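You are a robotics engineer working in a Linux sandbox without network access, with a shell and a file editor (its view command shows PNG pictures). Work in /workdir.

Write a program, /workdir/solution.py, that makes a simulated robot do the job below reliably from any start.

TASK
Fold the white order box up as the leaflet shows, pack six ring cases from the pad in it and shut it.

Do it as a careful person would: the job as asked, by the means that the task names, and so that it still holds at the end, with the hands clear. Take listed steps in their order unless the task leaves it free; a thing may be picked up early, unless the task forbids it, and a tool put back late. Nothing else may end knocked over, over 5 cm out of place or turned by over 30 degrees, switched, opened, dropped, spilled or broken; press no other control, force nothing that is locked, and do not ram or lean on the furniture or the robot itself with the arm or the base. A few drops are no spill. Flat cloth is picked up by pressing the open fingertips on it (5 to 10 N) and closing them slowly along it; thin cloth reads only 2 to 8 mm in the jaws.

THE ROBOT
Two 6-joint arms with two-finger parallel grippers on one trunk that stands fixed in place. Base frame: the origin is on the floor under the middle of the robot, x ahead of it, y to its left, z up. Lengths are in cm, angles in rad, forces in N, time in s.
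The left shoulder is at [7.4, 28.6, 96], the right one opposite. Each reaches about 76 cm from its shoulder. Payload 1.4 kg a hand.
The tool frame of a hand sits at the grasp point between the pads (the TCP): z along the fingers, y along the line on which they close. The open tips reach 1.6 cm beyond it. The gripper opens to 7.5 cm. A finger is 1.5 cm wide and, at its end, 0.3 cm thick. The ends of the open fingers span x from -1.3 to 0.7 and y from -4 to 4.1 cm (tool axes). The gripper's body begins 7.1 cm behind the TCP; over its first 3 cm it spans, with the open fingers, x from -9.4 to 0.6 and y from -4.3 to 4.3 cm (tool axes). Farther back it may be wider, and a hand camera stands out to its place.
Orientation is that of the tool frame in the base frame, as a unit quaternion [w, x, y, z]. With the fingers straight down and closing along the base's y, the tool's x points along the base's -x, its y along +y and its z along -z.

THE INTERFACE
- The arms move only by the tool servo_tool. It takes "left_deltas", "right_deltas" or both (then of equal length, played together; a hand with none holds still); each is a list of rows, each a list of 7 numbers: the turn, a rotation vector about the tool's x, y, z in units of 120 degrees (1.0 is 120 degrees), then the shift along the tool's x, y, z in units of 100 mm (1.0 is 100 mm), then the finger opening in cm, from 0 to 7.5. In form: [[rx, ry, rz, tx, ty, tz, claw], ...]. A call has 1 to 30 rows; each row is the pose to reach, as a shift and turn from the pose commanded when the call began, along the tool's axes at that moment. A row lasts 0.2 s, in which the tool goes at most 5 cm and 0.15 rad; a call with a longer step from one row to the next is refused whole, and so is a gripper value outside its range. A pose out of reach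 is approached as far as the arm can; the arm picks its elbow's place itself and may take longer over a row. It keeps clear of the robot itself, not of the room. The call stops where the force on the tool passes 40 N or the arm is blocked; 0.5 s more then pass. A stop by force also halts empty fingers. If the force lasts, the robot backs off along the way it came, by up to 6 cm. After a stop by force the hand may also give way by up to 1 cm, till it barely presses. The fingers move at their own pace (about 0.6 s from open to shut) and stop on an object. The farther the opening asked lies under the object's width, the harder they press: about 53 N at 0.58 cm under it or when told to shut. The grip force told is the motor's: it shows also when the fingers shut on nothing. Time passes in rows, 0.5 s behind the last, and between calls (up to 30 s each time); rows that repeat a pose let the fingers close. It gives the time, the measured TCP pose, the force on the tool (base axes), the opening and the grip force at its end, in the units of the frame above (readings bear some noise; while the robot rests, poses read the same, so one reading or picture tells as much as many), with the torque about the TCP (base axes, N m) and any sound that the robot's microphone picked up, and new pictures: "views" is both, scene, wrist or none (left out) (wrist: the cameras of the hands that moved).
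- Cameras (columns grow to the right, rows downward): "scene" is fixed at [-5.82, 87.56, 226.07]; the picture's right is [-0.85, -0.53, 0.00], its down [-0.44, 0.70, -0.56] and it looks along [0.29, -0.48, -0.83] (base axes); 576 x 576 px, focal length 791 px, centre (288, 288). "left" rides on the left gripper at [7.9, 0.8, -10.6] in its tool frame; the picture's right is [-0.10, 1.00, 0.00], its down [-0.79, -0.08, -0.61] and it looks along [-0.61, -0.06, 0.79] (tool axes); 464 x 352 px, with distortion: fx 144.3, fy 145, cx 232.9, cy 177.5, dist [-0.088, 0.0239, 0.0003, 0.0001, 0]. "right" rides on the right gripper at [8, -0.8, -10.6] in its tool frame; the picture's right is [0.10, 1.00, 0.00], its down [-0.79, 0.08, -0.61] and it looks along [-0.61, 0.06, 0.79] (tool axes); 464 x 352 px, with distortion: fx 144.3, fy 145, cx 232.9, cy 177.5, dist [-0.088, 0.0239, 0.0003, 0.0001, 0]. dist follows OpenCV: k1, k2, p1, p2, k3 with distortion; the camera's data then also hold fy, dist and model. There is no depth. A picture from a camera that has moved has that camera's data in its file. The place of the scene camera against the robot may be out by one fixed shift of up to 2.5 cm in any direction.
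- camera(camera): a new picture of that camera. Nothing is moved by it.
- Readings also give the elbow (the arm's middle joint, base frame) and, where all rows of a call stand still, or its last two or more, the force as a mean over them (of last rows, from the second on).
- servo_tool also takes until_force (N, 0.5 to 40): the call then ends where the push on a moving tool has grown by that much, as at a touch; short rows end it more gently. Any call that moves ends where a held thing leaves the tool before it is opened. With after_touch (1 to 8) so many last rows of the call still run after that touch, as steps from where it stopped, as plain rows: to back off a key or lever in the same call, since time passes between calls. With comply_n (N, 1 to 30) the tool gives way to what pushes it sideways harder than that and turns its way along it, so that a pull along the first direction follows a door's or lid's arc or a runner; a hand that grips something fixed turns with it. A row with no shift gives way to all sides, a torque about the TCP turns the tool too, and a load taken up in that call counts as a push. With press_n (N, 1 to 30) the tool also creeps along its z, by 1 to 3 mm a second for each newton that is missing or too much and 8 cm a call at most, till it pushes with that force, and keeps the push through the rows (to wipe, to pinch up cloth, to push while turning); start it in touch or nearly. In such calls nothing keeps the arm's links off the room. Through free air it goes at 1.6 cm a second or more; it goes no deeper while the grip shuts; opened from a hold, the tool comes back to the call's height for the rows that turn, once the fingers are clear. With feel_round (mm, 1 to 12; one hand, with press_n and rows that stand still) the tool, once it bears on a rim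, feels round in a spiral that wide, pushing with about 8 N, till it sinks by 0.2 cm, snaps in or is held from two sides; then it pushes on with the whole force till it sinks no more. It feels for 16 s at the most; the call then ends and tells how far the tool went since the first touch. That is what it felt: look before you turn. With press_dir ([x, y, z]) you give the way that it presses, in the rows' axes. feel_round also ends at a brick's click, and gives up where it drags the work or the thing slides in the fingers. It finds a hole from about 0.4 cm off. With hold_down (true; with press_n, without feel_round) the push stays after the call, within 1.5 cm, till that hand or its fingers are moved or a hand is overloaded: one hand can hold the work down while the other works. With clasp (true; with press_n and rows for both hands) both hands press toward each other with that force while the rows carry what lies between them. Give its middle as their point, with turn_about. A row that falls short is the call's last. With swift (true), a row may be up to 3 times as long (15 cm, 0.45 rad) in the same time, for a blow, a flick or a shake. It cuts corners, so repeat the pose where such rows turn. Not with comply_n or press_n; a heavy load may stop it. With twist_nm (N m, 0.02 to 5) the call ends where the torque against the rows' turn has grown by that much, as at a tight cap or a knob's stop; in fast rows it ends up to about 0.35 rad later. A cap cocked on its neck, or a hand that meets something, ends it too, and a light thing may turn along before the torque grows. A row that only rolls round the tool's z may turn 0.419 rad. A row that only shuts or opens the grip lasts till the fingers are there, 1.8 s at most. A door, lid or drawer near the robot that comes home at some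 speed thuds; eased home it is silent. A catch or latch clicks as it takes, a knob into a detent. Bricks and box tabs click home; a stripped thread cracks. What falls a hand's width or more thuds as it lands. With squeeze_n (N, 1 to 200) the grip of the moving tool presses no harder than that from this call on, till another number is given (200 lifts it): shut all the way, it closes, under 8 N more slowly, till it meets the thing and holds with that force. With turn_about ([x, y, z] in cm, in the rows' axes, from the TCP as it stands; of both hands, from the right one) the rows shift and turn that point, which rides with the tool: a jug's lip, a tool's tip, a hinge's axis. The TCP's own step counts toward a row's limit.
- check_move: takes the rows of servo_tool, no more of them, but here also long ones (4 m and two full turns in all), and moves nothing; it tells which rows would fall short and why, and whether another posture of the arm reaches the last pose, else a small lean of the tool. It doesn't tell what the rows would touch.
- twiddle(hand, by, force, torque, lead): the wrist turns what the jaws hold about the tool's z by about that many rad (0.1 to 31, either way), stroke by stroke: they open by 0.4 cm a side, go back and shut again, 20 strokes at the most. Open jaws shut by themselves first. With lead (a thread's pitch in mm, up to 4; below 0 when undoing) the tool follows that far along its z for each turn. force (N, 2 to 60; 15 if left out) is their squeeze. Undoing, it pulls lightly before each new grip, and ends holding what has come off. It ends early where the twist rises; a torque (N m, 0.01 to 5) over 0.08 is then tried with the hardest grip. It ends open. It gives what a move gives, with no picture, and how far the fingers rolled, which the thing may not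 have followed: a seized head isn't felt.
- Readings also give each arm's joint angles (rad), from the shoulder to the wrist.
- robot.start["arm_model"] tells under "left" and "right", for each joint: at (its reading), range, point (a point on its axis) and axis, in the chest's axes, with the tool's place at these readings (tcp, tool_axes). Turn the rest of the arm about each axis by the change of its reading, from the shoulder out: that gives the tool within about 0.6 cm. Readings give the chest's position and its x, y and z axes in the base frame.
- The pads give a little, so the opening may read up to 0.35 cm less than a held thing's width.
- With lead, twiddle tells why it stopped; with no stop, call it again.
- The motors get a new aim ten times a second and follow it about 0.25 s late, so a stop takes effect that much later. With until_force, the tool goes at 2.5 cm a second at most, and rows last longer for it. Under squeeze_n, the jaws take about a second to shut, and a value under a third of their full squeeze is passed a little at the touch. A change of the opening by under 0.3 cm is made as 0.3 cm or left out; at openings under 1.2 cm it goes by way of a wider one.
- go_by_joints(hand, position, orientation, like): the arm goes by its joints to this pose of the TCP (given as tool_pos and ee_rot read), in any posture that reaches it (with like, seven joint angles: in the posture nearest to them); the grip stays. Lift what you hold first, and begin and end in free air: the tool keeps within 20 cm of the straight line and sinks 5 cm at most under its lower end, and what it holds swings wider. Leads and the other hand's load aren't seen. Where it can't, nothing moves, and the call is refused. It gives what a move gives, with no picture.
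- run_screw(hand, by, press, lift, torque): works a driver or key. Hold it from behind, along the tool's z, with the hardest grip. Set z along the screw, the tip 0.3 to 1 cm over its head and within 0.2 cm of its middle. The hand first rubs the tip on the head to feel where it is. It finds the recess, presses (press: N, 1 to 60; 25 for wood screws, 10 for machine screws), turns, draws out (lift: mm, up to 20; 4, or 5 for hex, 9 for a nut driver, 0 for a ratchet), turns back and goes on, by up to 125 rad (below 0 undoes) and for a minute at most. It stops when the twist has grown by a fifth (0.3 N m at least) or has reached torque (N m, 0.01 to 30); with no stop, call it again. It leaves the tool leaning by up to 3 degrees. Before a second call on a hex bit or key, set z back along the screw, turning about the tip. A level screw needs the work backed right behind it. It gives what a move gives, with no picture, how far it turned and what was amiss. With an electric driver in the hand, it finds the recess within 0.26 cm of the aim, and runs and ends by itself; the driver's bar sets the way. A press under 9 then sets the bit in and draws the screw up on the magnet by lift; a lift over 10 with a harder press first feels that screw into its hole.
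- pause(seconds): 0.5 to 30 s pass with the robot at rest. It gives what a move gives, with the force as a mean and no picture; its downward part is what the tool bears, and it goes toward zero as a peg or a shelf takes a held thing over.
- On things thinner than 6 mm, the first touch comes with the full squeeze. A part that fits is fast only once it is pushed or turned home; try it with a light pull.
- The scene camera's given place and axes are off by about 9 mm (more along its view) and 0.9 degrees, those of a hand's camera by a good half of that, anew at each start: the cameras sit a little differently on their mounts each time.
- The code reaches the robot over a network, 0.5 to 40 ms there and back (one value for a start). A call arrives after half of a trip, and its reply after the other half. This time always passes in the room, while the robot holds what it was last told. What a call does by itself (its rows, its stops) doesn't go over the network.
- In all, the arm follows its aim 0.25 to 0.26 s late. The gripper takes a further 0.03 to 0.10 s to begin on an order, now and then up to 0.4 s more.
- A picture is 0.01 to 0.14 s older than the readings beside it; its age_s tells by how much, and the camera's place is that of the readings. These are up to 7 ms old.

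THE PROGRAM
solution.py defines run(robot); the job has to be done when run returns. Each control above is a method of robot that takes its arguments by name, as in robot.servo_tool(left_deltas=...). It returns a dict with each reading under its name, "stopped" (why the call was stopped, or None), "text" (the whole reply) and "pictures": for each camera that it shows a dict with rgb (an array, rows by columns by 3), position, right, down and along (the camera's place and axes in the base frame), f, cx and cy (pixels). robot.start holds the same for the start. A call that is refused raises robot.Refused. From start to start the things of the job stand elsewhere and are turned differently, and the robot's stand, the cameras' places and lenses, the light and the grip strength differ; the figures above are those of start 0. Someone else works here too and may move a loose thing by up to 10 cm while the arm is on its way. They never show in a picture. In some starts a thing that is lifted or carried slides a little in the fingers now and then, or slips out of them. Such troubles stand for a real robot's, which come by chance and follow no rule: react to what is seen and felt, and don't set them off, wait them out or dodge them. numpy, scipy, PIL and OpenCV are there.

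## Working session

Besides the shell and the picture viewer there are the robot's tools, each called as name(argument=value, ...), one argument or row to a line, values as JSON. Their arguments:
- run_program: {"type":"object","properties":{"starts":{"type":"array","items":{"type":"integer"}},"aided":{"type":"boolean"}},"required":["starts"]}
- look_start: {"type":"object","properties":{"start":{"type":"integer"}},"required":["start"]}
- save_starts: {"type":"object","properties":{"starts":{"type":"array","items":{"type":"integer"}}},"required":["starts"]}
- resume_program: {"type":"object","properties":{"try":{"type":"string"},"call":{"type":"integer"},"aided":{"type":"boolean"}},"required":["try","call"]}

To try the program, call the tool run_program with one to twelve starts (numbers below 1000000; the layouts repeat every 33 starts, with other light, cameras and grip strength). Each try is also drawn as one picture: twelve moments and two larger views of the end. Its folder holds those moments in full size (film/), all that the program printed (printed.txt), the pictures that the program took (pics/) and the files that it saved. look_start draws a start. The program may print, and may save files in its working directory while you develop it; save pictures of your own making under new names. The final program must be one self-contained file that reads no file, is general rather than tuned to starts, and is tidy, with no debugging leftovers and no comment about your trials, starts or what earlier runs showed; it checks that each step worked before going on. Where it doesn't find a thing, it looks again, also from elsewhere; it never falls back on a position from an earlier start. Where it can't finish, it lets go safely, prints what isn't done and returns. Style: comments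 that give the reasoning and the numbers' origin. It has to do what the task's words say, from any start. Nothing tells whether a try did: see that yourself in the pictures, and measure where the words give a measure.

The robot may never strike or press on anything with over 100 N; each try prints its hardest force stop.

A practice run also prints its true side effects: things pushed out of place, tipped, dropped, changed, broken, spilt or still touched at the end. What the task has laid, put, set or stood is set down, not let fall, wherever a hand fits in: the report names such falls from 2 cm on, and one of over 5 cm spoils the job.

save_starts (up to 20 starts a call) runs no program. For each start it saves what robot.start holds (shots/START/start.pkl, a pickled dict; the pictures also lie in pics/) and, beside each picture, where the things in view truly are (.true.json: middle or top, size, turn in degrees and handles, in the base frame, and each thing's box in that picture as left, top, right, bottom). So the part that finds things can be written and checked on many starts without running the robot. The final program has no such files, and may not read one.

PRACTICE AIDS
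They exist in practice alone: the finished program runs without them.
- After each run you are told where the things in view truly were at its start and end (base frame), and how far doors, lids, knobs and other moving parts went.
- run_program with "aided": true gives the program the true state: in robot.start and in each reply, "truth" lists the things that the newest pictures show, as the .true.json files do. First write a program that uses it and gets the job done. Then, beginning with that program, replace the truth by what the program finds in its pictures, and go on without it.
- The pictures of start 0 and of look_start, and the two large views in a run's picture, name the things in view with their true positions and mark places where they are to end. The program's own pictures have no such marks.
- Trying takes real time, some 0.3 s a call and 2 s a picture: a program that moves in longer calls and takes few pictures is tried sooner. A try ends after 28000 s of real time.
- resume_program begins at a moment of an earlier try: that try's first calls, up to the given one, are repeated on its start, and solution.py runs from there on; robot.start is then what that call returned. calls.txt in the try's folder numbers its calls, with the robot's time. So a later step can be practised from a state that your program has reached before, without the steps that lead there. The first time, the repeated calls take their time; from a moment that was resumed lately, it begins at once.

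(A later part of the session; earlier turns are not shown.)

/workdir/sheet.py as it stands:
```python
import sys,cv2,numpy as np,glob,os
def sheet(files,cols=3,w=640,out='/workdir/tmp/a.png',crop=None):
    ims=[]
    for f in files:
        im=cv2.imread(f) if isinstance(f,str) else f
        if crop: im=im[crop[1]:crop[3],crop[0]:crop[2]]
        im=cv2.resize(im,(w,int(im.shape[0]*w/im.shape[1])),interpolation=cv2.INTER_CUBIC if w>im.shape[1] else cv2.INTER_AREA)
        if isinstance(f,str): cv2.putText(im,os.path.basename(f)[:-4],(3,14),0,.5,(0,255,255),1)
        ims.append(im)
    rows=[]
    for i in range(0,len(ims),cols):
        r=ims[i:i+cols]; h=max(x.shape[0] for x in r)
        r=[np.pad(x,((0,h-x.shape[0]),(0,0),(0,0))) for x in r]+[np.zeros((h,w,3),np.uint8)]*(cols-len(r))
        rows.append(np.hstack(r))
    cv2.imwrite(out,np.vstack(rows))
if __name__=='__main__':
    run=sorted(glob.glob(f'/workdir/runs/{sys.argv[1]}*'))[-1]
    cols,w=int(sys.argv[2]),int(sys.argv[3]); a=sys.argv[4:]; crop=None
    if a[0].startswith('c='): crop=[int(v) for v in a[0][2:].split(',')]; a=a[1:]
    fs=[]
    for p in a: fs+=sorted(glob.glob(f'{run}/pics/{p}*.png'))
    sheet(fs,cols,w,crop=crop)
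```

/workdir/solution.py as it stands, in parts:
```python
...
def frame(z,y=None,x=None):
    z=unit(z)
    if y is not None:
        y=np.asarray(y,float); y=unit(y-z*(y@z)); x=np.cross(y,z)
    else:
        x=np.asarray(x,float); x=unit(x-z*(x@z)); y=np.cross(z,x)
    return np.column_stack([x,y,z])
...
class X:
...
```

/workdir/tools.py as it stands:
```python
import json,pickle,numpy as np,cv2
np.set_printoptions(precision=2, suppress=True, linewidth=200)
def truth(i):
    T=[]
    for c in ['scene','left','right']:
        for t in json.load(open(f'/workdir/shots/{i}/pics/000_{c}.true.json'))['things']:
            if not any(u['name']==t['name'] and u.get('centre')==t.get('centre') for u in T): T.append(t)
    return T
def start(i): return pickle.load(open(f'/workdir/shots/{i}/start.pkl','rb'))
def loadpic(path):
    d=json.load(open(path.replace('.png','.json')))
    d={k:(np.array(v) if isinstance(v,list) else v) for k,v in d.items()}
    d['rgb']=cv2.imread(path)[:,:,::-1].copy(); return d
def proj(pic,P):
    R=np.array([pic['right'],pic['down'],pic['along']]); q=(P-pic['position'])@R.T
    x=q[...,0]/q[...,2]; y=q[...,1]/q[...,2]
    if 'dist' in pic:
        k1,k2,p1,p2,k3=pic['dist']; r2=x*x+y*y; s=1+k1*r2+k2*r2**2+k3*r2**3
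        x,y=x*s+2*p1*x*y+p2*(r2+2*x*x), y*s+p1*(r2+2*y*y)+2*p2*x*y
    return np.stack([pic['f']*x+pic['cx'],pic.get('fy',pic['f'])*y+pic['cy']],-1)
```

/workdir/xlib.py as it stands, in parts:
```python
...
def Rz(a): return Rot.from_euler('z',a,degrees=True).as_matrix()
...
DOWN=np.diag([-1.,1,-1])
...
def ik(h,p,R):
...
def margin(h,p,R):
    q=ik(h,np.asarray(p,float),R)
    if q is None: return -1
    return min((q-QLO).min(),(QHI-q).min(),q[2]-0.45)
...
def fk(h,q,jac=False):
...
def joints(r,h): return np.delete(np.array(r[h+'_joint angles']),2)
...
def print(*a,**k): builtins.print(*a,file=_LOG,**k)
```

```bash
cd /workdir; cat > t8.py <<'EOF'
import pickle,sys
src=open('xlib.py').read().split('import builtins')[0]; exec(src)
from scipy.optimize import least_squares
out=pickle.load(open('tmp/cal.pkl','rb'))
bad={(13,'left'):[],}
for mode in(4,):
  for s,L in out.items():
    for h in('left','right'):
        D=[d for d in L if d[0]==h and d[8]<.2 and d[9]>100]
        def res(x,full=False):
            o=[]
            for _,q,pt,Rt,R,p,Rm,pm,_,_ in D:
                p0,R0=fk(h,q); p1,R1=fk(h,q+x[:6])
                Rt2=R1@R0.T@Rt
                pt2=pt+p1-p0+x[15:18]
                Rc=Rt2@Rot.from_rotvec(x[6:9]).as_matrix()@Rt.T@R; pc=pt2+Rt2@(Rt.T@(p-pt)+x[9:12])
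                Bz=Rz(np.degrees(x[12])); c=np.array([45,15,75.])
                o.append(np.r_[np.degrees(Rot.from_matrix(Rc@(Bz@Rm).T).as_rotvec()),pc-(Bz@(pm-c)+c+[x[13],x[14],0])])
            o=np.array(o)
            if full: return o
            return np.r_[(o/[.3,.3,.3,.15,.15,.15]).ravel(),x[:6]/.1,x[6:9]/.012,x[9:12]/.5,x[12]/.006,x[13:15]/.05,x[15:18]/5]
        x=least_squares(res,np.zeros(18),loss='soft_l1').x
        print(mode,s,h[0],len(D),'dq',np.degrees(x[:6]).round(1),'mount',np.degrees(x[6:9]).round(1),x[9:12].round(1),'rms',np.sqrt((res(x,True)**2).mean(0)),x[15:18])
        if s in(0,) and h=='left':
            for d,r in zip(D,res(x,True)): print(d[1],r)
EOF
python3 t8.py
```

```text
4 0 l 14 dq [-0.2 -0.3  1.2  4.7 -0.1 -1.6] mount [-0.1 -0.1  0. ] [ 0.2  0.1 -0.5] rms [0.12 0.26 0.24 0.09 0.1  0.09] [ 2.54 -0.31 -0.36]
[-0.09  0.48  1.87  0.72  1.41  1.47] [ 0.01  0.02  0.08 -0.03  0.02 -0.19]
[ 0.12  0.47  1.78  0.76  1.27 -0.01] [-0.14  0.04 -0.29 -0.06 -0.05 -0.09]
[0.06 0.49 1.62 1.28 1.28 1.02] [-0.06  0.5   0.03 -0.    0.06  0.02]
[0.13 0.26 1.84 0.98 1.28 1.75] [-0.18 -0.    0.04  0.03  0.02 -0.03]
[0.39 0.41 1.78 0.95 1.71 1.19] [ 0.02 -0.01 -0.28 -0.11  0.03 -0.01]
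[ 0.17  0.57  1.35  1.1   1.55 -0.3 ] [ 0.03  0.06  0.08  0.17  0.16 -0.03]
[ 0.55  0.84  1.15  1.12  1.4  -0.09] [-0.28  0.02 -0.04  0.06 -0.1   0.13]
[0.19 0.72 1.51 0.55 1.39 0.18] [-0.09 -0.53  0.45 -0.05 -0.16 -0.05]
[0.13 0.39 1.91 0.56 1.62 1.05] [ 0.02 -0.19  0.22  0.05  0.04 -0.06]
[ 0.29  0.26  1.81  1.02  1.71 -0.19] [ 0.14  0.16 -0.24  0.03  0.17  0.12]
[0.51 0.86 1.3  1.01 2.02 0.49] [ 0.11 -0.13 -0.13 -0.04 -0.14  0.13]
[0.06 0.8  1.44 0.71 1.17 1.51] [-0.11 -0.28  0.26  0.16 -0.01  0.03]
[0.2  0.65 1.65 0.8  1.46 0.03] [ 0.12 -0.13 -0.34 -0.19 -0.08 -0.07]
[0.13 0.27 1.91 1.06 1.58 1.08] [ 0.04  0.5   0.33 -0.01  0.04  0.11]
4 0 r 9 dq [-1.   0.3  1.5 -0.2 -1.1  1.9] mount [-0.3  0.   0. ] [-0.7 -0.   0.1] rms [0.18 0.17 0.29 0.1  0.08 0.08] [ 0.5  -0.26  0.26]
4 6 l 10 dq [-0.6 -0.  -0.1 -3.9 -2.5  4.1] mount [-0.1 -0.3  0.1] [-0.1 -0.3  0. ] rms [0.19 0.33 0.15 0.06 0.06 0.09] [-1.61  0.4   0.32]
4 6 r 10 dq [-0.6 -0.6  1.6 -2.4  0.7 -2.4] mount [-0.2 -0.3  0. ] [ 0.3 -0.1 -0.8] rms [0.21 0.19 0.23 0.2  0.07 0.17] [-1.21  0.82  0.25]
4 13 l 12 dq [ 0.7 -0.6  0.9 -5.2  1.8 -0.6] mount [0.1 0.1 0.1] [ 0.  -0.4 -0.2] rms [0.2  0.33 0.43 0.06 0.07 0.09] [-1.77 -0.22  0.23]
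4 13 r 10 dq [ 0.5  0.4 -1.1  2.7  2.2 -0.2] mount [-0.3 -0.5 -0. ] [-0.2  0.1 -0.5] rms [0.2  0.25 0.31 0.13 0.17 0.16] [ 0.57 -0.26 -0.4 ]
4 23 l 14 dq [-0.1  0.2  0.3 -5.7  0.  -3.9] mount [-0.1  0.3  0. ] [ 0.3  0.1 -1.1] rms [0.15 0.14 0.16 0.08 0.06 0.08] [-2.01 -0.17  0.55]
4 23 r 10 dq [-0.6 -0.2  1.   1.6 -0.9 -4. ] mount [-0.3 -0.1 -0.1] [ 0.6  0.3 -0.3] rms [0.21 0.12 0.19 0.07 0.06 0.1 ] [0.78 0.37 0.01]
4 11 l 14 dq [ 0.3 -0.3  0.9 -0.2  0.1  0.1] mount [-0.2  0.2  0. ] [-0.  -0.1  0.7] rms [0.24 0.23 0.21 0.08 0.11 0.06] [ 0.57  0.05 -0.18]
4 11 r 10 dq [-0.4 -0.3 -0.5  0.7  0.3  0. ] mount [ 0.2 -0.3 -0.1] [ 0.3  0.1 -0.6] rms [0.23 0.21 0.2  0.11 0.09 0.19] [-0.23 -0.1  -0.52]
```

```bash
cd /workdir
cat > t9.py <<'EOF'
import pickle,sys
from tools import *
src=open('xlib.py').read().split('import builtins')[0]; exec(src)
for s in (0,6,13,23,11):
    D=pickle.load(open(f'runs/040_start{s}/data.pkl','rb'))
    b=[t for t in truth(s) if t['name']=='white order box'][0]
    B=Rz(b['yaw']); o=np.array(b['centre'][:2]+[75.]); rng=np.random.default_rng(1); i=0
    for h in('left','right'):
        n=0; E=[];F=[];DQ=[]
        for it in range(400):
            if h=='left': p=o+B@[rng.uniform(-16,8),rng.uniform(-10,15),rng.uniform(6,20)]; yaw=rng.uniform(-100,100)
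            else: p=np.array([rng.uniform(30,45),rng.uniform(-15,5),rng.uniform(86,98)]); yaw=rng.uniform(10,130)
            R=Rot.from_rotvec(np.radians([*rng.uniform(-25,25,2),0])).as_matrix()@Rz(yaw)@DOWN
            if margin(h,p,R)<.15 or p[0]<32: continue
            cam=p+R@[8,0,-10.6]; d=R@[-.61,0,.79]; hit=B.T@(cam+d*(75-cam[2])/d[2]-o)
            if d[2]>-.4 or abs(hit[0])>12 or not -14<hit[1]<22: continue
            r=D[i][1]; i+=1; n+=1
            E.append(np.array(r[h+'_tool_pos'])-p); F.append(r[h+'_ft_force']); DQ.append(np.degrees(joints(r,h)-ik(h,p,R)))
            if n==(14 if h=='left' else 10): break
        print(s,h[0],'e',np.mean(E,0),np.std(E,0),'F',np.mean(F,0).round(1),np.std(F,0).round(1),'dq',np.mean(DQ,0).round(1),np.std(DQ,0).round(1))
F=np.array([[np.linalg.norm(start(i)[h+'_ft_force']) for h in('left','right')] for i in range(33)]); print(F.T.round(0))
EOF
python3 t9.py
```

```text
0 l e [-0.   -0.02 -0.06] [0.12 0.13 0.21] F [ 0.5  0.5 -0.1] [2.5 1.1 0.5] dq [-0.   0.1 -0.1 -0.  -0.1 -0.1] [0.2 0.4 0.3 0.3 0.3 0.3]
0 r e [ 0.06 -0.07  0.02] [0.07 0.16 0.15] F [-0.3  0.1  0.1] [2.5 2.  1. ] dq [-0.1 -0.  -0.   0.1  0.  -0.2] [0.2 0.5 0.5 0.5 0.3 0.3]
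6 l e [-0.02 -0.02  0.01] [0.14 0.11 0.16] F [-0.1  0.3 -0. ] [2.4 0.9 0.6] dq [ 0.  -0.   0.1 -0.1 -0.  -0. ] [0.3 0.4 0.3 0.2 0.3 0.3]
6 r e [ 0.05 -0.02 -0.03] [0.13 0.19 0.22] F [-0.3 -0.5  0.4] [2.2 2.4 0.5] dq [-0.   0.   0.  -0.   0.1  0. ] [0.4 0.4 0.4 0.3 0.3 0.3]
13 l e [-0.03  0.05 -0.02] [0.15 0.18 0.2 ] F [ 0.4  0.1 -0.2] [2.7 1.1 0.9] dq [-0.  -0.1  0.2 -0.1 -0.  -0.1] [0.3 0.5 0.5 0.3 0.2 0.2]
13 r e [-0.    0.02 -0.08] [0.11 0.08 0.11] F [ 0.1 -0.1 -0.2] [1.8 2.  0.7] dq [ 0.   0.1 -0.   0.  -0.1  0. ] [0.2 0.3 0.4 0.4 0.3 0.4]
23 l e [-0.05  0.06  0.  ] [0.12 0.1  0.18] F [ 0.   0.  -0.1] [1.7 0.9 0.6] dq [-0.1 -0.2  0.2 -0.1 -0.1  0. ] [0.1 0.5 0.5 0.4 0.2 0.4]
23 r e [-0.07 -0.01 -0.08] [0.07 0.09 0.14] F [-0.4 -0.4 -0.3] [1.7 1.9 1. ] dq [ 0.1 -0.   0.2 -0.  -0.  -0. ] [0.2 0.4 0.5 0.5 0.2 0.3]
11 l e [-0.05  0.04 -0.01] [0.13 0.14 0.15] F [ 0.1  0.4 -0.3] [2.5 0.8 0.6] dq [-0.1  0.1 -0.   0.2 -0.  -0.1] [0.2 0.4 0.3 0.3 0.2 0.3]
11 r e [ 0.02  0.02 -0.12] [0.16 0.15 0.21] F [-0.4 -0.6 -0.2] [2.3 2.5 0.8] dq [ 0.1  0.3 -0.2  0.   0.1  0. ] [0.2 0.3 0.5 0.4 0.2 0.4]
[[1. 1. 1. 1. 1. 1. 1. 0. 1. 1. 0. 1. 1. 0. 1. 1. 1. 1. 1. 1. 0. 1. 1. 0. 2. 1. 1. 1. 1. 1. 1. 1. 0.]
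 [1. 2. 1. 1. 1. 1. 1. 1. 1. 1. 1. 1. 1. 1. 1. 1. 1. 1. 1. 1. 1. 1. 1. 1. 1. 1. 0. 1. 1. 1. 1. 1. 0.]]
```

```bash
cd /workdir; cat t3.py; cat t6.py | head -30; python3 - <<'EOF'
from tools import *
for i in range(33):
    T=truth(i); b=[t for t in T if t['name']=='white order box'][0]
    cs=np.array([t['centre'][:2] for t in T if t['name']=='ring case']); pad=[t for t in T if t['name']=='pad']
    m=[t['centre'][:2] for t in T if t['name'] in('pink mould half',)]
    print(i,b['centre'][:2],b['yaw'],'pad',(pad[0]['centre'][:2],pad[0]['yaw']) if pad else cs.mean(0),len(cs),m)
EOF
```

```text
from tools import *
from sheet import sheet
import sys
ims=[]
for i in map(int,sys.argv[1:]):
    s=start(i); pic=s['pictures']['scene']; pic={k:(np.array(v) if isinstance(v,list) else v) for k,v in pic.items()}
    S=3.0; xs=np.arange(95,0,-1/S); ys=np.arange(80,-55,-1/S)
    Y,Xg=np.meshgrid(ys,xs); P=np.stack([Xg,Y,np.full_like(Y,75)],-1)
    uv=proj(pic,P).astype(np.float32); im=cv2.remap(pic['rgb'][:,:,::-1],uv[...,0],uv[...,1],cv2.INTER_LINEAR)
    px=lambda x,y:(int((80-y)*S),int((95-x)*S))
    for y,c in((30,(0,0,255)),(-30,(255,0,0))):
        for r in(50,): cv2.circle(im,px(6,y),int(r*S),c,1)
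        cv2.circle(im,px(6,y),3,c,-1)
    cv2.putText(im,str(i),(5,20),0,.7,(0,255,255),2); ims.append(im)
sheet(ims,4,405)
from xlib import *
for cen,yaw in (((38,12),-10),((38,15),0),((42,18),0),((45,20),-10),((40,15),20),((36,22),-10)):
    B=Rz(yaw); o=np.array([*cen,75.]); s=f'{cen} {yaw}: '
    for n,at,u,L in(('sideL',(-10.15,0),(-1,0),4.9),('sideR',(10.15,0),(1,0),4.9),('wingL',(-9.76,22),(-1,0),4.1),('wingR',(9.76,22),(1,0),4.1),('flap',(0,28.35),(0,1),4),('inner',(0,-13.75),(0,-1),4.8),('front',(0,-8.16),(0,-1),4.9)):
        res=[]
        for sd in(1,-1):
            C=Crease(None,'left',B,o,at,u,L,sd=sd)
            ok=[a for a in range(-10,70,2) if margin('left',*C.pose(-4,.3,a,4)[:2])>.04]
            res.append(f'{ok[0]}..{ok[-1]}' if ok else '-')
        s+=f'{n} {res[0]}/{res[1]} | '
    print(s)
0 [51.7, 14.9] 22.0 pad [ 56.52 -26.4 ] 6 [[47.5, -45.0]]
1 [43.7, 18.3] -11.0 pad ([34.4, -14.6], -28.0) 6 [[32.5, -35.0]]
2 [48.9, 20.7] 40.0 pad ([46.0, -17.1], 154.0) 6 [[42.5, -45.0]]
3 [53.7, 19.2] 19.0 pad [ 50.57 -18.  ] 6 [[42.5, -40.0]]
4 [47.7, 14.3] 18.0 pad ([48.1, -20.1], -37.0) 6 [[42.5, -40.0]]
5 [42.0, 21.0] 7.0 pad ([50.7, -14.0], 46.0) 6 [[37.5, -40.0]]
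6 [43.8, 23.0] -12.0 pad [44.3  -6.25] 6 [[32.5, -30.0]]
7 [41.9, 16.0] -8.0 pad [ 48.05 -19.05] 6 []
8 [38.3, 5.5] -14.0 pad ([39.4, -28.7], 39.0) 6 []
9 [41.2, 10.5] -13.0 pad ([38.5, -24.5], 174.0) 6 [[37.5, -45.0]]
10 [49.3, 23.0] 36.0 pad [ 47.97 -13.95] 6 []
11 [46.7, 11.7] 11.0 pad ([43.2, -23.5], -18.0) 6 []
12 [51.4, 8.5] 10.0 pad [ 53.22 -24.05] 6 [[42.5, -45.0]]
13 [49.3, 8.0] 1.0 pad ([51.9, -28.0], 167.0) 6 []
14 [47.5, 34.2] -14.0 pad [49.58 -6.42] 6 [[42.5, -35.0]]
15 [47.4, 26.8] 7.0 pad [51.2  -9.53] 6 []
16 [43.8, 14.2] -15.0 pad [ 44.25 -19.38] 6 [[42.5, -40.0]]
17 [51.0, 13.5] -172.0 pad [ 52.35 -33.65] 6 [[42.5, -50.0]]
18 [46.9, 17.0] 26.0 pad [ 50.12 -23.35] 6 [[42.5, -45.0]]
19 [38.9, 27.6] -16.0 pad ([41.0, -15.7], 165.0) 6 [[32.5, -40.0]]
20 [44.5, 17.7] -12.0 pad [ 57.8  -13.72] 6 [[42.5, -40.0]]
21 [45.3, 12.1] 25.0 pad [ 54.23 -23.5 ] 6 []
22 [36.9, 17.6] -1.0 pad ([40.1, -16.6], 59.0) 6 [[32.5, -40.0]]
23 [42.6, 5.2] 20.0 pad ([52.0, -26.3], -165.0) 6 []
24 [32.6, 19.7] 18.0 pad [ 45.78 -15.4 ] 6 []
25 [41.2, 8.0] 13.0 pad [ 46.5  -21.62] 6 [[37.5, -45.0]]
26 [45.1, 12.9] -13.0 pad [ 50.55 -17.28] 6 []
27 [48.9, 23.2] -17.0 pad [ 54.18 -16.02] 6 []
28 [47.5, 6.0] 22.0 pad [ 54.25 -24.4 ] 6 [[42.5, -40.0]]
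29 [50.3, 25.1] 16.0 pad [54.13 -7.7 ] 6 []
30 [46.6, 16.0] 19.0 pad ([51.4, -25.0], -42.0) 6 [[42.5, -45.0]]
31 [40.8, 15.2] 35.0 pad ([44.2, -15.6], 105.0) 6 [[37.5, -35.0]]
32 [39.9, 22.5] 18.0 pad ([40.5, -6.5], 112.0) 6 [[37.5, -30.0]]
```

```bash
cd /workdir; python3 t3.py 0 2 3 6 14 15 17 19 22 27 29 32
```

```text
(no output)
```

View /workdir/tmp/a.png

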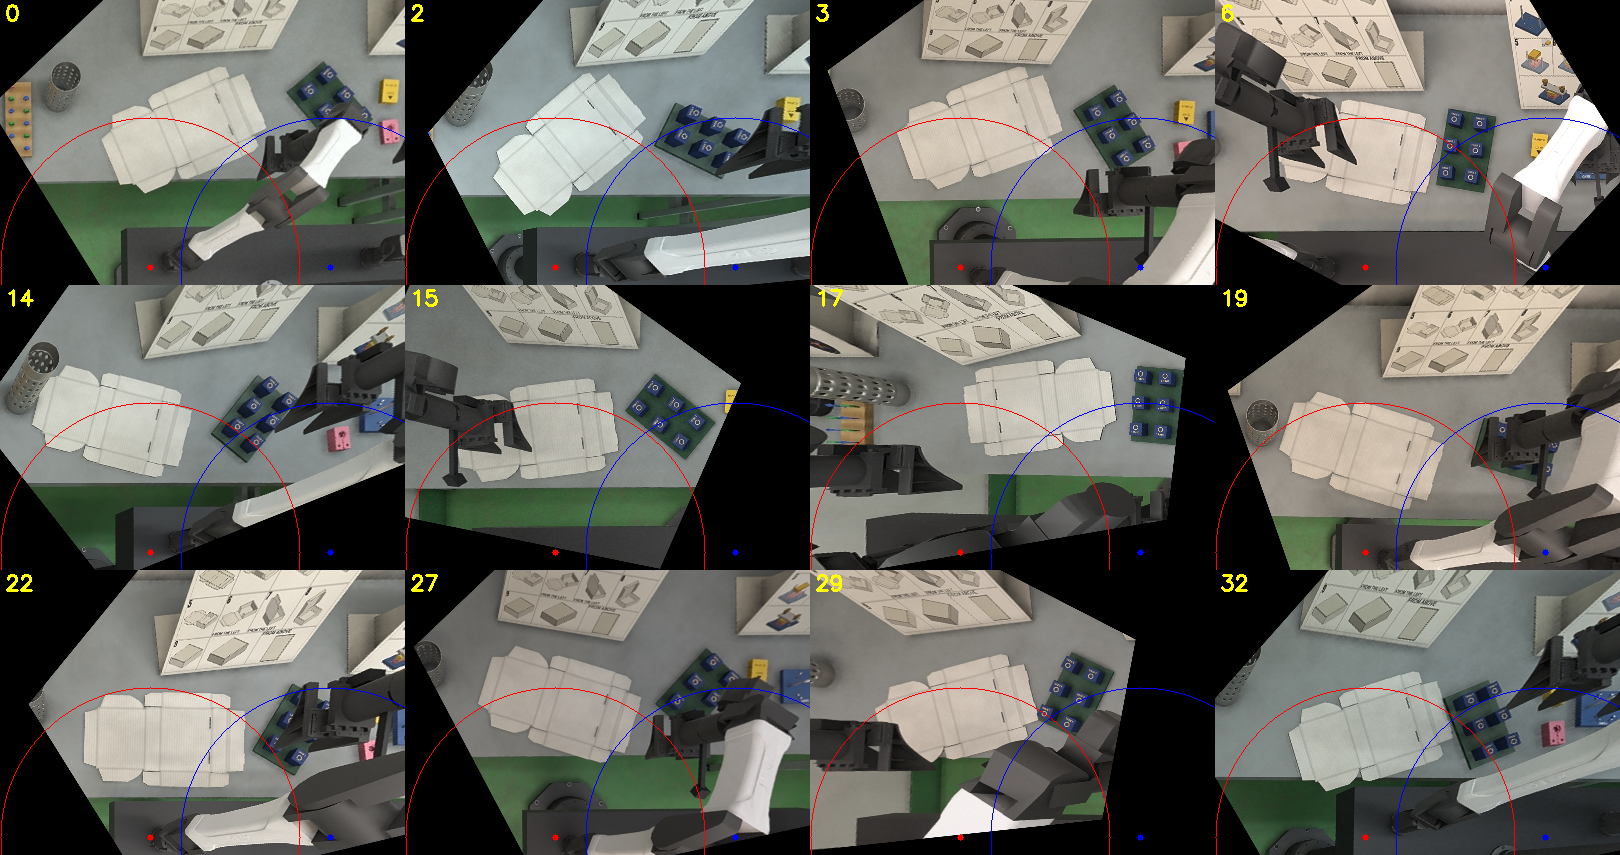

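```bash
cd /workdir
python3 - <<'EOF'
import pickle
D=pickle.load(open('/workdir/runs/040_start0/data.pkl','rb'))
r=D[0][1]; print([k for k in r]); print({k:v for k,v in r['pictures']['left'].items() if k!='rgb'})
s=pickle.load(open('/workdir/shots/0/start.pkl','rb')); print([k for k in s])
EOF
head -c 1200 runs/040_start0/calls.txt; python3 sheet.py 040_start0 4 464 002 003 005 008 016 018 020 022
```

```text
['stopped', 't', 'left_tool_pos', 'left_ee_rot', 'left_ft_force', 'left_ft_torque', 'left_gripper_width', 'left_grasp_force', 'left_joint angles', 'left_elbow', 'right_tool_pos', 'right_ee_rot', 'right_ft_force', 'right_ft_torque', 'right_gripper_width', 'right_grasp_force', 'right_joint angles', 'right_elbow', "left joints allow a turn about the tool's z of", 'chest position', 'chest axes', 'truth', 'pictures']
{'position': array([41.38, 19.99, 94.88]), 'right': array([-0.9897,  0.11  , -0.0918]), 'down': array([0.0518, 0.872 , 0.4866]), 'along': array([ 0.1335,  0.4769, -0.8688]), 'f': 144.3, 'cx': 232.9, 'cy': 177.5, 'fy': 145.0, 'dist': array([-0.088 ,  0.0239,  0.0003,  0.0001,  0.    ]), 'model': 'radial', 'age_s': 0.048}
['stopped', 'text', 't', 'left_tool_pos', 'left_ee_rot', 'left_ft_force', 'left_ft_torque', 'left_gripper_width', 'left_grasp_force', 'left_joint angles', 'left_elbow', 'right_tool_pos', 'right_ee_rot', 'right_ft_force', 'right_ft_torque', 'right_gripper_width', 'right_grasp_force', 'right_joint angles', 'right_elbow', 'chest position', 'chest axes', 'pictures', 'arm_model']
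1 4.4 s servo_tool
2 7.7 s servo_tool
3 10.6 s servo_tool
4 12.9 s servo_tool
5 15.5 s servo_tool
6 19.0 s servo_tool
7 21.6 s servo_tool
8 24.5 s servo_tool
9 26.8 s servo_tool
10 30.0 s servo_tool
11 33.6 s servo_tool
12 37.9 s servo_tool
13 41.6 s servo_tool
14 44.4 s servo_tool
15 48.3 s servo_tool
16 52.8 s servo_tool
17 55.5 s servo_tool
18 61.3 s servo_tool
19 65.2 s servo_tool
20 67.8 s servo_tool
21 70.1 s servo_tool
22 72.6 s servo_tool
23 77.8 s servo_tool
24 82.5 s servo_tool
25 84.4 s servo_tool
26 89.3 s servo_tool
```

View /workdir/tmp/a.png

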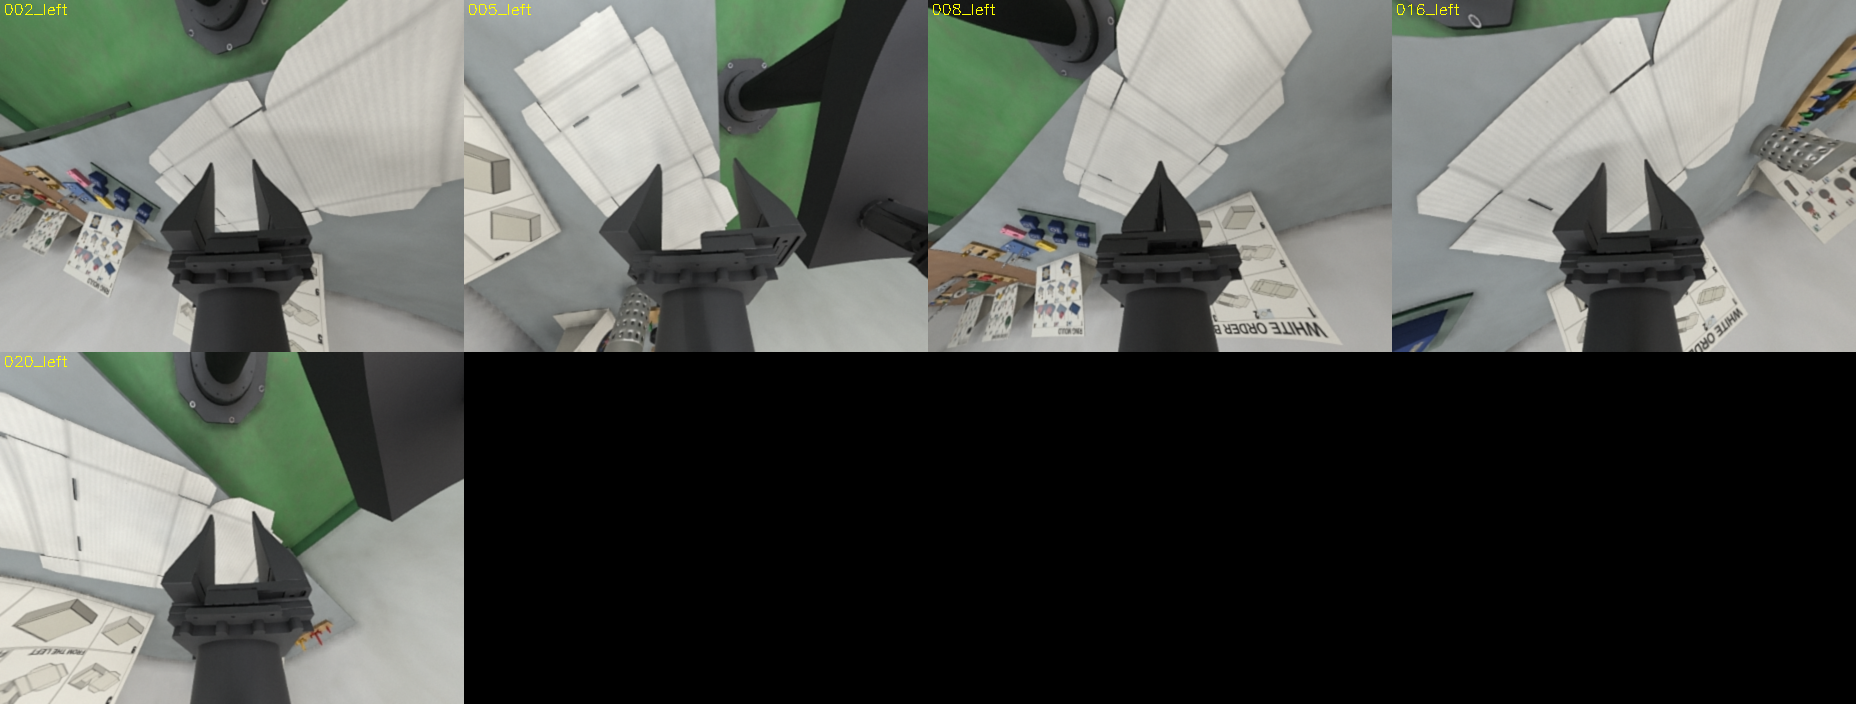

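```bash
cd /workdir; mkdir -p old src; mv exp*.py t[1-9].py steps.py old/ 2>/dev/null; cp old/t3.py .; cat > src/a_core.py <<'EOF'
"""Fold the white order box, pack six ring cases in it and shut it.

Lengths are in cm, forces in N and angles in degrees, except joint angles and rotation vectors (rad).
"""
import cv2
import numpy as np
from scipy.optimize import least_squares
from scipy.spatial.transform import Rotation

TABLE = 75.0                                    # height of the table's top
UP = np.array([0.0, 0.0, 1.0])
TIP = np.array([-0.3, 0.0, 1.6])                # middle between the fingers' ends, in tool axes
OPEN = 7.5


class Trouble(Exception):
    """A step that did not work and cannot be made good."""


class OutOfReach(Trouble):
    """A pose that the arm cannot take."""


def sin(degrees):
    return np.sin(np.radians(degrees))


def cos(degrees):
    return np.cos(np.radians(degrees))


def unit(v):
    return np.asarray(v, float) / np.linalg.norm(v)


def turn(vector):
    return Rotation.from_rotvec(vector).as_matrix()


def turn_of(R):
    return Rotation.from_matrix(R).as_rotvec()


def yawed(degrees):
    return turn(np.radians(degrees) * UP)


def wrapped(degrees):
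    return (degrees + 180) % 360 - 180


def tool_axes(along, closing):
    """Orientation with the fingers pointing `along` and closing as nearly along `closing` as they can."""
    z = unit(along)
    y = unit(closing - z * (z @ closing))
    return np.column_stack([np.cross(y, z), y, z])


# ---------------------------------------------------------------------------------------------- arms

class Arm:
    """Closed-form model of one arm (lengths from robot.start["arm_model"]) and its calibration.

    A waypoint is an array of the six joint angles, as the motors read them, and the finger opening.
    """
    LOW = np.array([-2.583, -1.536, 0.45, -1.536, 0.035, -2.059])     # the elbow is kept off full stretch
    HIGH = np.array([3.019, 2.059, 3.054, 1.536, 3.107, 2.059])
    STIFFNESS = np.array([7500, 7500, 7500, 1000, 1000, 1000.0])      # N cm per rad, measured by pressing
    UPPER, FORE, BEND = 26.4, 25.23, 0.2402

    def __init__(self, name, start):
        self.name = name
        self.side = 1 if name == 'right' else -1
        self.root = np.array([6.0, -30.0 * self.side, 96.0])
        self.offsets = np.zeros(6)              # true joint angles less the readings
        self.shift = np.zeros(3)                # true place of the arm less the nominal one
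        self.mount = np.zeros(6)                # turn and shift of the camera on its mount, in tool axes
        self.read(start)
        self.sent = np.r_[self.q, min(OPEN, self.width)]

    def read(self, reply):
        self.q = np.delete(reply[self.name + '_joint angles'], 2)     # the third reading is a dummy
        self.width = reply[self.name + '_gripper_width']
        self.grip = reply[self.name + '_grasp_force']
        self.force = np.array(reply[self.name + '_ft_force'])
        w, x, y, z = reply[self.name + '_ee_rot']
        self.reading = np.array(reply[self.name + '_tool_pos']), Rotation.from_quat([x, y, z, w]).as_matrix()

    def forward(self, q):
        """Nominal TCP position, tool axes and Jacobian at joint angles q."""
        azimuth = self.side * q[0]
        out = np.array([np.cos(azimuth), np.sin(azimuth), 0])
        across = np.cross(UP, out)

        def link(angle):
            return out * np.sin(angle) + UP * np.cos(angle)

        shoulder = self.root + 2 * out
        elbow = shoulder + self.UPPER * link(q[1])
        wrist = elbow + self.FORE * link(q[1] + q[2] - self.BEND)
        stem = link(q[1] + q[2] + q[3])
        centre = wrist + 7.4 * stem
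        x0 = np.cross(across, stem)
        swing = self.side * (np.pi / 2 - q[4])
        z = stem * np.cos(swing) + across * np.sin(swing)
        x = x0 * np.cos(self.side * q[5]) + np.cross(z, x0) * np.sin(self.side * q[5])
        p = centre + 4.4 * x + 16.64 * z
        axes = np.array([self.side * UP, across, across, across, self.side * x0, self.side * z])
        points = np.array([self.root, shoulder, elbow, wrist, centre, centre])
        return p, np.column_stack([x, np.cross(z, x), z]), np.c_[np.cross(axes, p - points), axes].T

    def inverse(self, p, R):
        """Nominal joint angles for a TCP pose; NaN where the pose is too far."""
        centre = p - 4.4 * R[:, 0] - 16.64 * R[:, 2] - self.root
        azimuth = np.arctan2(centre[1], centre[0])
        out = np.array([np.cos(azimuth), np.sin(azimuth), 0])
        across = np.cross(UP, out)
        z = R[:, 2]
        pitch = np.arctan2(z @ out, z[2]) % (2 * np.pi)
        stem = out * np.sin(pitch) + UP * np.cos(pitch)
        wrist = centre - 7.4 * stem
        r, h = wrist @ out - 2, wrist[2]
        c = (r * r + h * h - self.UPPER ** 2 - self.FORE ** 2) / (2 * self.UPPER * self.FORE)
        if abs(c) > 1:
            return np.full(6, np.nan)
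        fold = np.arccos(c)
        raised = np.arctan2(r, h) - np.arctan2(self.FORE * np.sin(fold), self.UPPER + self.FORE * c)
        x0 = np.cross(across, stem)
        return np.array([self.side * azimuth, raised, fold + self.BEND, pitch - raised - fold - self.BEND,
                         np.pi / 2 - self.side * np.arcsin(np.clip(z @ across, -1, 1)),
                         self.side * np.arctan2(R[:, 0] @ np.cross(z, x0), R[:, 0] @ x0)])

    def slack(self, waypoint):
        """How far (rad) a waypoint keeps off the joints' limits; below 0 it is out of reach."""
        q = waypoint[:6]
        return -1.0 if np.isnan(q).any() else min((q - self.LOW).min(), (self.HIGH - q).min())

    def tip(self, q=None):
        """True middle between the fingers' ends, and true tool axes."""
        p, R, _ = self.forward((self.q if q is None else q[:6]) + self.offsets)
        return p + self.shift + R @ TIP, R

    def aim(self, tip, R, opening, push=None, at=None):
        """Waypoint that truly puts the fingers' ends at `tip`, pushing with the force `push` at the point `at`.

        The joints are springs, so a force is made by commanding each joint past its place by torque / stiffness.
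        """
        p = tip - R @ TIP
        q = self.inverse(p - self.shift, R)
        if push is not None and not np.isnan(q).any():
            lever = (tip if at is None else at) - p
            q = q + self.forward(q)[2].T @ np.r_[push, np.cross(lever, push)] / self.STIFFNESS
        return np.r_[q - self.offsets, opening]


class Rig:
    """The robot: plays waypoints on one arm or both and keeps the readings."""

    def __init__(self, robot):
        self.robot = robot
        self.left, self.right = self.arms = [Arm(name, robot.start) for name in ('left', 'right')]
        self.reply = robot.start

    def take(self, reply):
        self.reply = reply
        for arm in self.arms:
            arm.read(reply)
        return reply

    @staticmethod
    def rows_between(arm, a, b):
        """Rows needed from waypoint a to b: a row may go 5 cm and 0.15 rad."""
        steps = np.linspace(a[:6], b[:6], 5)
        poses = [arm.forward(q)[:2] for q in steps]
        pace = max(max(np.linalg.norm(p1 - p0) / 4.6, np.linalg.norm(turn_of(R0.T @ R1)) / 0.14)
                   for (p0, R0), (p1, R1) in zip(poses, poses[1:]))
        return max(1, int(np.ceil(4 * pace)))

    def play(self, ways, **options):
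        """Take each arm in `ways` through its waypoints, in step. True if they all got to the end."""
        for arm, way in ways.items():
            if min(arm.slack(w) for w in way) < -0.03:
                raise OutOfReach(f'the {arm.name} hand cannot reach')
        length = max(len(way) for way in ways.values())
        paths = {arm: [arm.sent] + list(way) + [way[-1]] * (length - len(way)) for arm, way in ways.items()}
        rows = {arm: [] for arm in ways}
        for i in range(length):
            n = max(self.rows_between(arm, path[i], path[i + 1]) for arm, path in paths.items())
            for arm, path in paths.items():
                rows[arm] += list(np.linspace(path[i], path[i + 1], n + 1)[1:])
        total = len(next(iter(rows.values())))
        for first in range(0, total, 30):
            call = dict(options)
            for arm in ways:
                p0, R0, _ = arm.forward(arm.sent)
                call[arm.name + '_deltas'] = deltas = []
                for w in rows[arm][first:first + 30]:
                    p, R, _ = arm.forward(w)
                    deltas.append([*map(float, turn_of(R0.T @ R) / np.radians(120)),
                                   *map(float, R0.T @ (p - p0) / 10), float(np.clip(w[6], 0, OPEN))])
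                    arm.sent = w
            reply = self.take(self.robot.servo_tool(**call))
            if reply['stopped'] or 'out of reach' in reply['text']:
                for arm in ways:                # the robot now aims at where it is
                    arm.sent = np.r_[arm.q, arm.sent[6]]
                return False
        return True

    def move(self, arm, *way, **options):
        return self.play({arm: way}, **options)

    def picture(self, name):
        return self.robot.camera(camera=name)['pictures'][name]
EOF
cat > src/b_model.py <<'EOF'


# ----------------------------------------------------------------------------------------------- box
# Box axes: origin on the table under the middle of the floor panel, Y toward the lid, z up. The left side is at -X.
# The blank's outline and creases were measured in rectified pictures of it.

CARD = 0.3
SIDE_X, EAR_Y, FRONT_Y, TOP_Y, INNER_Y, INNER_END = 10.15, 7.82, -8.16, -13.05, -13.75, -18.55
BACK_Y, LID_Y, FLAP_Y, FLAP_END, WING_X = 8.16, 12.96, 28.35, 32.35, 9.76
SIDE_WIDTH, WING_WIDTH = 4.93, 4.14


def mirrored(points):
    return [(-x, y) for x, y in points][::-1]


def box_panels():
    """name: (parent, a point of its crease, the crease's axis, outline), all as the blank lies flat."""
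    def both(points):
        return points + mirrored(points)

    table = {
        'floor': (None, (0, 0), (1, 0), both([(SIDE_X, FRONT_Y), (SIDE_X, BACK_Y)])),
        'front wall': ('floor', (0, FRONT_Y), (-1, 0), both([(10.3, TOP_Y), (10.3, FRONT_Y)])),
        'wall top': ('front wall', (0, TOP_Y), (-1, 0), both([(9.9, INNER_Y), (9.9, TOP_Y)])),
        'inner wall': ('wall top', (0, INNER_Y), (-1, 0), both(
            [(3.85, INNER_END), (3.95, -18.85), (7.2, -18.85), (7.3, INNER_END), (9.6, INNER_END), (9.9, INNER_Y)])),
        'back wall': ('floor', (0, BACK_Y), (1, 0), both([(10.2, BACK_Y), (10.2, LID_Y)])),
        'lid': ('back wall', (0, LID_Y), (1, 0), both([(WING_X, LID_Y), (WING_X, FLAP_Y)])),
        'lid flap': ('lid', (0, FLAP_Y), (1, 0), both([(9.22, FLAP_Y), (8.1, FLAP_END)])),
    }
    edge = SIDE_X + SIDE_WIDTH
    for hand, s in (('left', -1), ('right', 1)):
        mine = list if s > 0 else mirrored
        side = hand + ' side'
        table[side] = ('floor', (s * SIDE_X, 0), (0, -s),
                       mine([(SIDE_X, -EAR_Y), (edge, -EAR_Y), (edge, EAR_Y), (SIDE_X, EAR_Y)]))
        table[hand + ' front ear'] = (side, (0, -EAR_Y), (-1, 0), mine(
            [(10.55, -14.0), (13.95, -14.0), (14.9, -12.0), (14.9, -EAR_Y), (10.55, -EAR_Y)]))
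        table[hand + ' back ear'] = (side, (0, EAR_Y), (1, 0), mine(
            [(10.55, EAR_Y), (14.9, EAR_Y), (14.9, 11.4), (13.95, 13.35), (10.55, 13.35)]))
        table[hand + ' lid wing'] = ('lid', (s * WING_X, 0), (0, -s), mine(
            [(WING_X, 13.6), (11.2, 14.2), (12.2, 15.3), (13.9, 18.2), (13.9, 26.0), (WING_X, 27.6)]))
    return {name: (parent, np.array([*point, CARD / 2]), np.array([*axis, 0.0]), np.array(outline, float))
            for name, (parent, point, axis, outline) in table.items()}


PANELS = box_panels()


class Box:
    """Where the box is and how far each crease is folded."""

    def __init__(self, x, y, yaw, angles=None):
        self.x, self.y, self.yaw = x, y, yaw
        self.angles = dict.fromkeys(PANELS, 0.0) | (angles or {})

    @property
    def axes(self):
        return yawed(self.yaw)

    def at(self, X, Y, z=0.0):
        """A point given in box axes, in the base frame."""
        return self.axes @ [X, Y, z] + [self.x, self.y, TABLE]

    def local(self, point):
        return (point - np.array([self.x, self.y, TABLE])) @ self.axes

    def panel_poses(self):
        """For each panel, the turn and shift that take its flat coordinates to the base frame."""
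        poses = {'floor': (self.axes, self.at(0, 0))}
        for name, (parent, point, axis, _) in PANELS.items():
            if parent:
                R, (Rp, tp) = turn(axis * np.radians(self.angles[name])), poses[parent]
                poses[name] = Rp @ R, Rp @ (point - R @ point) + tp
        return poses


def within(outline, xy):
    """Which of the points xy lie inside a polygon."""
    x, y = xy[:, :1], xy[:, 1:2]
    a, b = outline, np.roll(outline, -1, 0)
    crossing = (b[:, 0] - a[:, 0]) * (y - a[:, 1]) / (b[:, 1] - a[:, 1] + 1e-12) + a[:, 0]
    return (((a[:, 1] > y) != (b[:, 1] > y)) & (x < crossing)).sum(1) % 2 == 1
EOF
cat > src/c_vis.py <<'EOF'


# -------------------------------------------------------------------------------------------- seeing

class View:
    """A picture with its camera; a hand camera's pose follows the arm's calibration."""

    def __init__(self, picture, arm=None):
        self.data, self.arm = picture, arm
        self.rgb = np.asarray(picture['rgb'])
        u, _, v = np.linalg.svd(np.column_stack([picture['right'], picture['down'], picture['along']]))
        self.R, self.p = u @ v, np.array(picture['position'], float)
        if arm:
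            p, R = arm.reading
            self.q = arm.q
            self.on_tool = R.T @ self.R, R.T @ (self.p - p)
            self.R, self.p = self.placed(arm.offsets, arm.shift, arm.mount)

    def placed(self, offsets, shift, mount):
        p, R, _ = self.arm.forward(self.q + offsets)
        return R @ turn(mount[:3]) @ self.on_tool[0], p + shift + R @ (self.on_tool[1] + mount[3:])

    def pixels(self, local):
        """Pixel coordinates of points given in the camera's axes."""
        depth = np.maximum(local[..., 2], 1e-3)
        x, y = local[..., 0] / depth, local[..., 1] / depth
        if 'dist' in self.data:
            k1, k2, p1, p2, _ = self.data['dist']
            r2 = np.minimum(x * x + y * y, 9)
            s = 1 + k1 * r2 + k2 * r2 * r2
            x, y = x * s + 2 * p1 * x * y + p2 * (r2 + 2 * x * x), y * s + p1 * (r2 + 2 * y * y) + 2 * p2 * x * y
        d = self.data                           # the given centre counts from a pixel's corner
        return np.stack([d['f'] * x + d['cx'], d.get('fy', d['f']) * y + d['cy']], -1) - 0.5

    def project(self, points):
        return self.pixels((points - self.p) @ self.R)


def sample(image, uv):
    uv = uv.astype(np.float32)
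    return cv2.remap(image, uv[..., 0], uv[..., 1], cv2.INTER_LINEAR, borderMode=cv2.BORDER_REPLICATE)


def flat_outline(step=0.5):
    """Points on the flat blank's rim, with their outward normals."""
    points, normals = [], []
    for *_, outline in PANELS.values():
        for a, b in zip(outline, np.roll(outline, -1, 0)):
            n = int(np.linalg.norm(b - a) / step)
            if n:
                normal = unit([b[1] - a[1], a[0] - b[0]])
                p = a + (b - a) * ((np.arange(n) + 0.5) / n)[:, None]
                free = ~np.any([within(other, p + gap * normal)
                                for *_, other in PANELS.values() for gap in (0.1, 0.6, 1.2)], 0)
                points += [[*xy, CARD] for xy in p[free]]
                normals += [[*normal, 0]] * free.sum()
    return np.array(points), np.array(normals)


RIM, RIM_NORMALS = flat_outline()


def fit_flat(view, box, spans=(22, 16, 12, 8, 6, 4, 3, 2, 2)):
    """The camera's pose in box axes, from the flat blank's rim; None if the rim doesn't fit."""
    Rc, pc = box.axes.T @ view.R, box.local(view.p)
    grey = cv2.GaussianBlur(view.rgb.astype(np.float32)[:, :, [0, 2]].mean(2), (0, 0), 0.7)
    white = np.percentile(grey, 90)
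    for span in spans:
        def seen(points, x=np.zeros(6)):
            return view.pixels((points - pc - x[3:]) @ Rc @ turn(x[:3]))

        uv = seen(RIM)
        along = seen(RIM + 0.05 * np.cross(RIM_NORMALS, UP)) - uv
        normal = np.c_[along[:, 1], -along[:, 0]] / (np.linalg.norm(along, axis=1)[:, None] + 1e-9)
        normal *= np.sign(((seen(RIM + 0.05 * RIM_NORMALS) - uv) * normal).sum(1))[:, None]
        s = np.arange(-span - 1.5, span + 1.6, 0.25)
        profile = sample(grey, uv[:, None] + normal[:, None] * s[None, :, None])
        drop = profile[:, :-4] - profile[:, 4:]
        k, i = np.argmax(drop[:, 4:-4], 1) + 4, np.arange(len(uv))
        a, b, c = drop[i, k - 1], drop[i, k], drop[i, k + 1]
        found = uv + normal * (s[2:-2][k] + 0.25 * np.clip(0.5 * (a - c) / (a - 2 * b + c - 1e-6), -1, 1))[:, None]
        good = ((((RIM - pc) @ Rc)[:, 2] > 2) & (uv > 3).all(1) & (uv < np.array(grey.shape[::-1]) - 4).all(1)
                & (b > 0.04 * white) & (profile.min(1) > 0.3 * white))
        if good.sum() < 40:
            return None

        def misfit(x):
            return ((seen(RIM[good], x) - found[good]) * normal[good]).sum(1)

        x = np.zeros(6)
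        for round_ in range(5):
            r = misfit(x)
            J = np.column_stack([(misfit(x + e * 1e-4) - r) / 1e-4 for e in np.eye(6)])
            weight = 1 / (1 + (r / max(0.4, span / 4 / (1 + round_))) ** 2)
            x -= np.linalg.solve(J.T @ (J * weight[:, None]) + np.diag([100] * 3 + [0.1] * 3), J.T @ (weight * r))
        error = np.median(abs(misfit(x)))
        Rc, pc = Rc @ turn(x[:3]), pc + x[3:]
    return (Rc, pc) if error < 0.25 and good.sum() > 90 else None


def calibrate(rig, box, sightings, anchor=None):
    """Fit both arms' errors and the blank's place to (view, camera pose in box axes) pairs."""
    home = np.array([0, 0.3, 1.6, 1.24, np.pi / 2, 0])        # fingers down in front of the shoulder
    spread = np.r_[np.radians([0.5, 0.4, 1, 4, 2, 3]), [np.inf] * 3, np.radians([0.4] * 3), [0.5] * 3]

    def misfit(x):
        guess, r = Box(*x[30:]), []
        for view, (Rc, pc) in sightings:
            own = x[:15] if view.arm is rig.left else x[15:30]
            R, p = view.placed(own[:6], own[6:9], own[9:])
            r += [turn_of(R @ (guess.axes @ Rc).T) / np.radians(0.25), (p - guess.at(*pc)) / 0.1]
        for arm, own in zip(rig.arms, (x[:15], x[15:30])):
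            # The readings are within some millimetres at the fingers, however far the hand is turned.
            r += [own / spread, (arm.forward(home + own[:6])[0] + own[6:9] - arm.forward(home)[0]) / 0.4]
        if anchor is not None:
            r += [(x[30:] - anchor) / [.03, .03, .3]]
        return np.concatenate(r)

    x = np.concatenate([np.r_[arm.offsets, arm.shift, arm.mount] for arm in rig.arms] + [[box.x, box.y, box.yaw]])
    fit = least_squares(misfit, x, loss='soft_l1', f_scale=1.5, x_scale='jac', max_nfev=15)
    x = fit.x
    for arm, own in zip(rig.arms, (x[:15], x[15:30])):
        arm.offsets, arm.shift, arm.mount = own[:6], own[6:9], own[9:]
    box.x, box.y, box.yaw = x[30:]
    return fit.fun[:6 * len(sightings)].reshape(-1, 6)
EOF
cat > mk.sh <<'EOF'
#!/bin/bash
# dev build: library + dev hooks + experiment
cat src/[a-y]_*.py dev.py $1 > solution.py; python3 -m py_compile solution.py
EOF
chmod +x mk.sh
python3 - <<'EOF'
import pickle,numpy as np
exec(open('/workdir/src/a_core.py').read())
D=pickle.load(open('/workdir/runs/040_start0/data.pkl','rb'))
for h,r in D[::5]:
    a=Arm(h,r); p,R,J=a.forward(a.q); print(np.round(p-a.reading[0],2),np.round(turn_of(R@a.reading[1].T),4),np.round(a.inverse(*a.reading)-a.q,3))
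    Jn=np.array([np.r_[a.forward(a.q+e*1e-5)[0]-p,turn_of(a.forward(a.q+e*1e-5)[1]@R.T)]/1e-5 for e in np.eye(6)]).T; print(abs(Jn-J).max())
EOF
```

```text
[ 0.04 -0.    0.02] [-0.0006  0.0002  0.0014] [ 0.    -0.001  0.002 -0.001  0.001 -0.001]
0.00018629986374874008
[ 0.05 -0.05  0.02] [-0.0005 -0.0024 -0.0017] [-0.001  0.     0.001  0.002  0.     0.001]
0.0001992935915238192
[ 0.04 -0.03  0.01] [ 0.0004  0.0001 -0.0012] [-0.    -0.002  0.003 -0.002 -0.     0.001]
0.00019270134542814787
[-0.02 -0.02 -0.05] [-0.0019  0.0005  0.0016] [-0.    -0.    -0.002  0.001 -0.001  0.002]
0.00014231962131816545
[ 0.02 -0.01  0.01] [-0.0012  0.0012 -0.0005] [ 0.001 -0.001  0.003 -0.003  0.    -0.   ]
0.0001518363644734677
```

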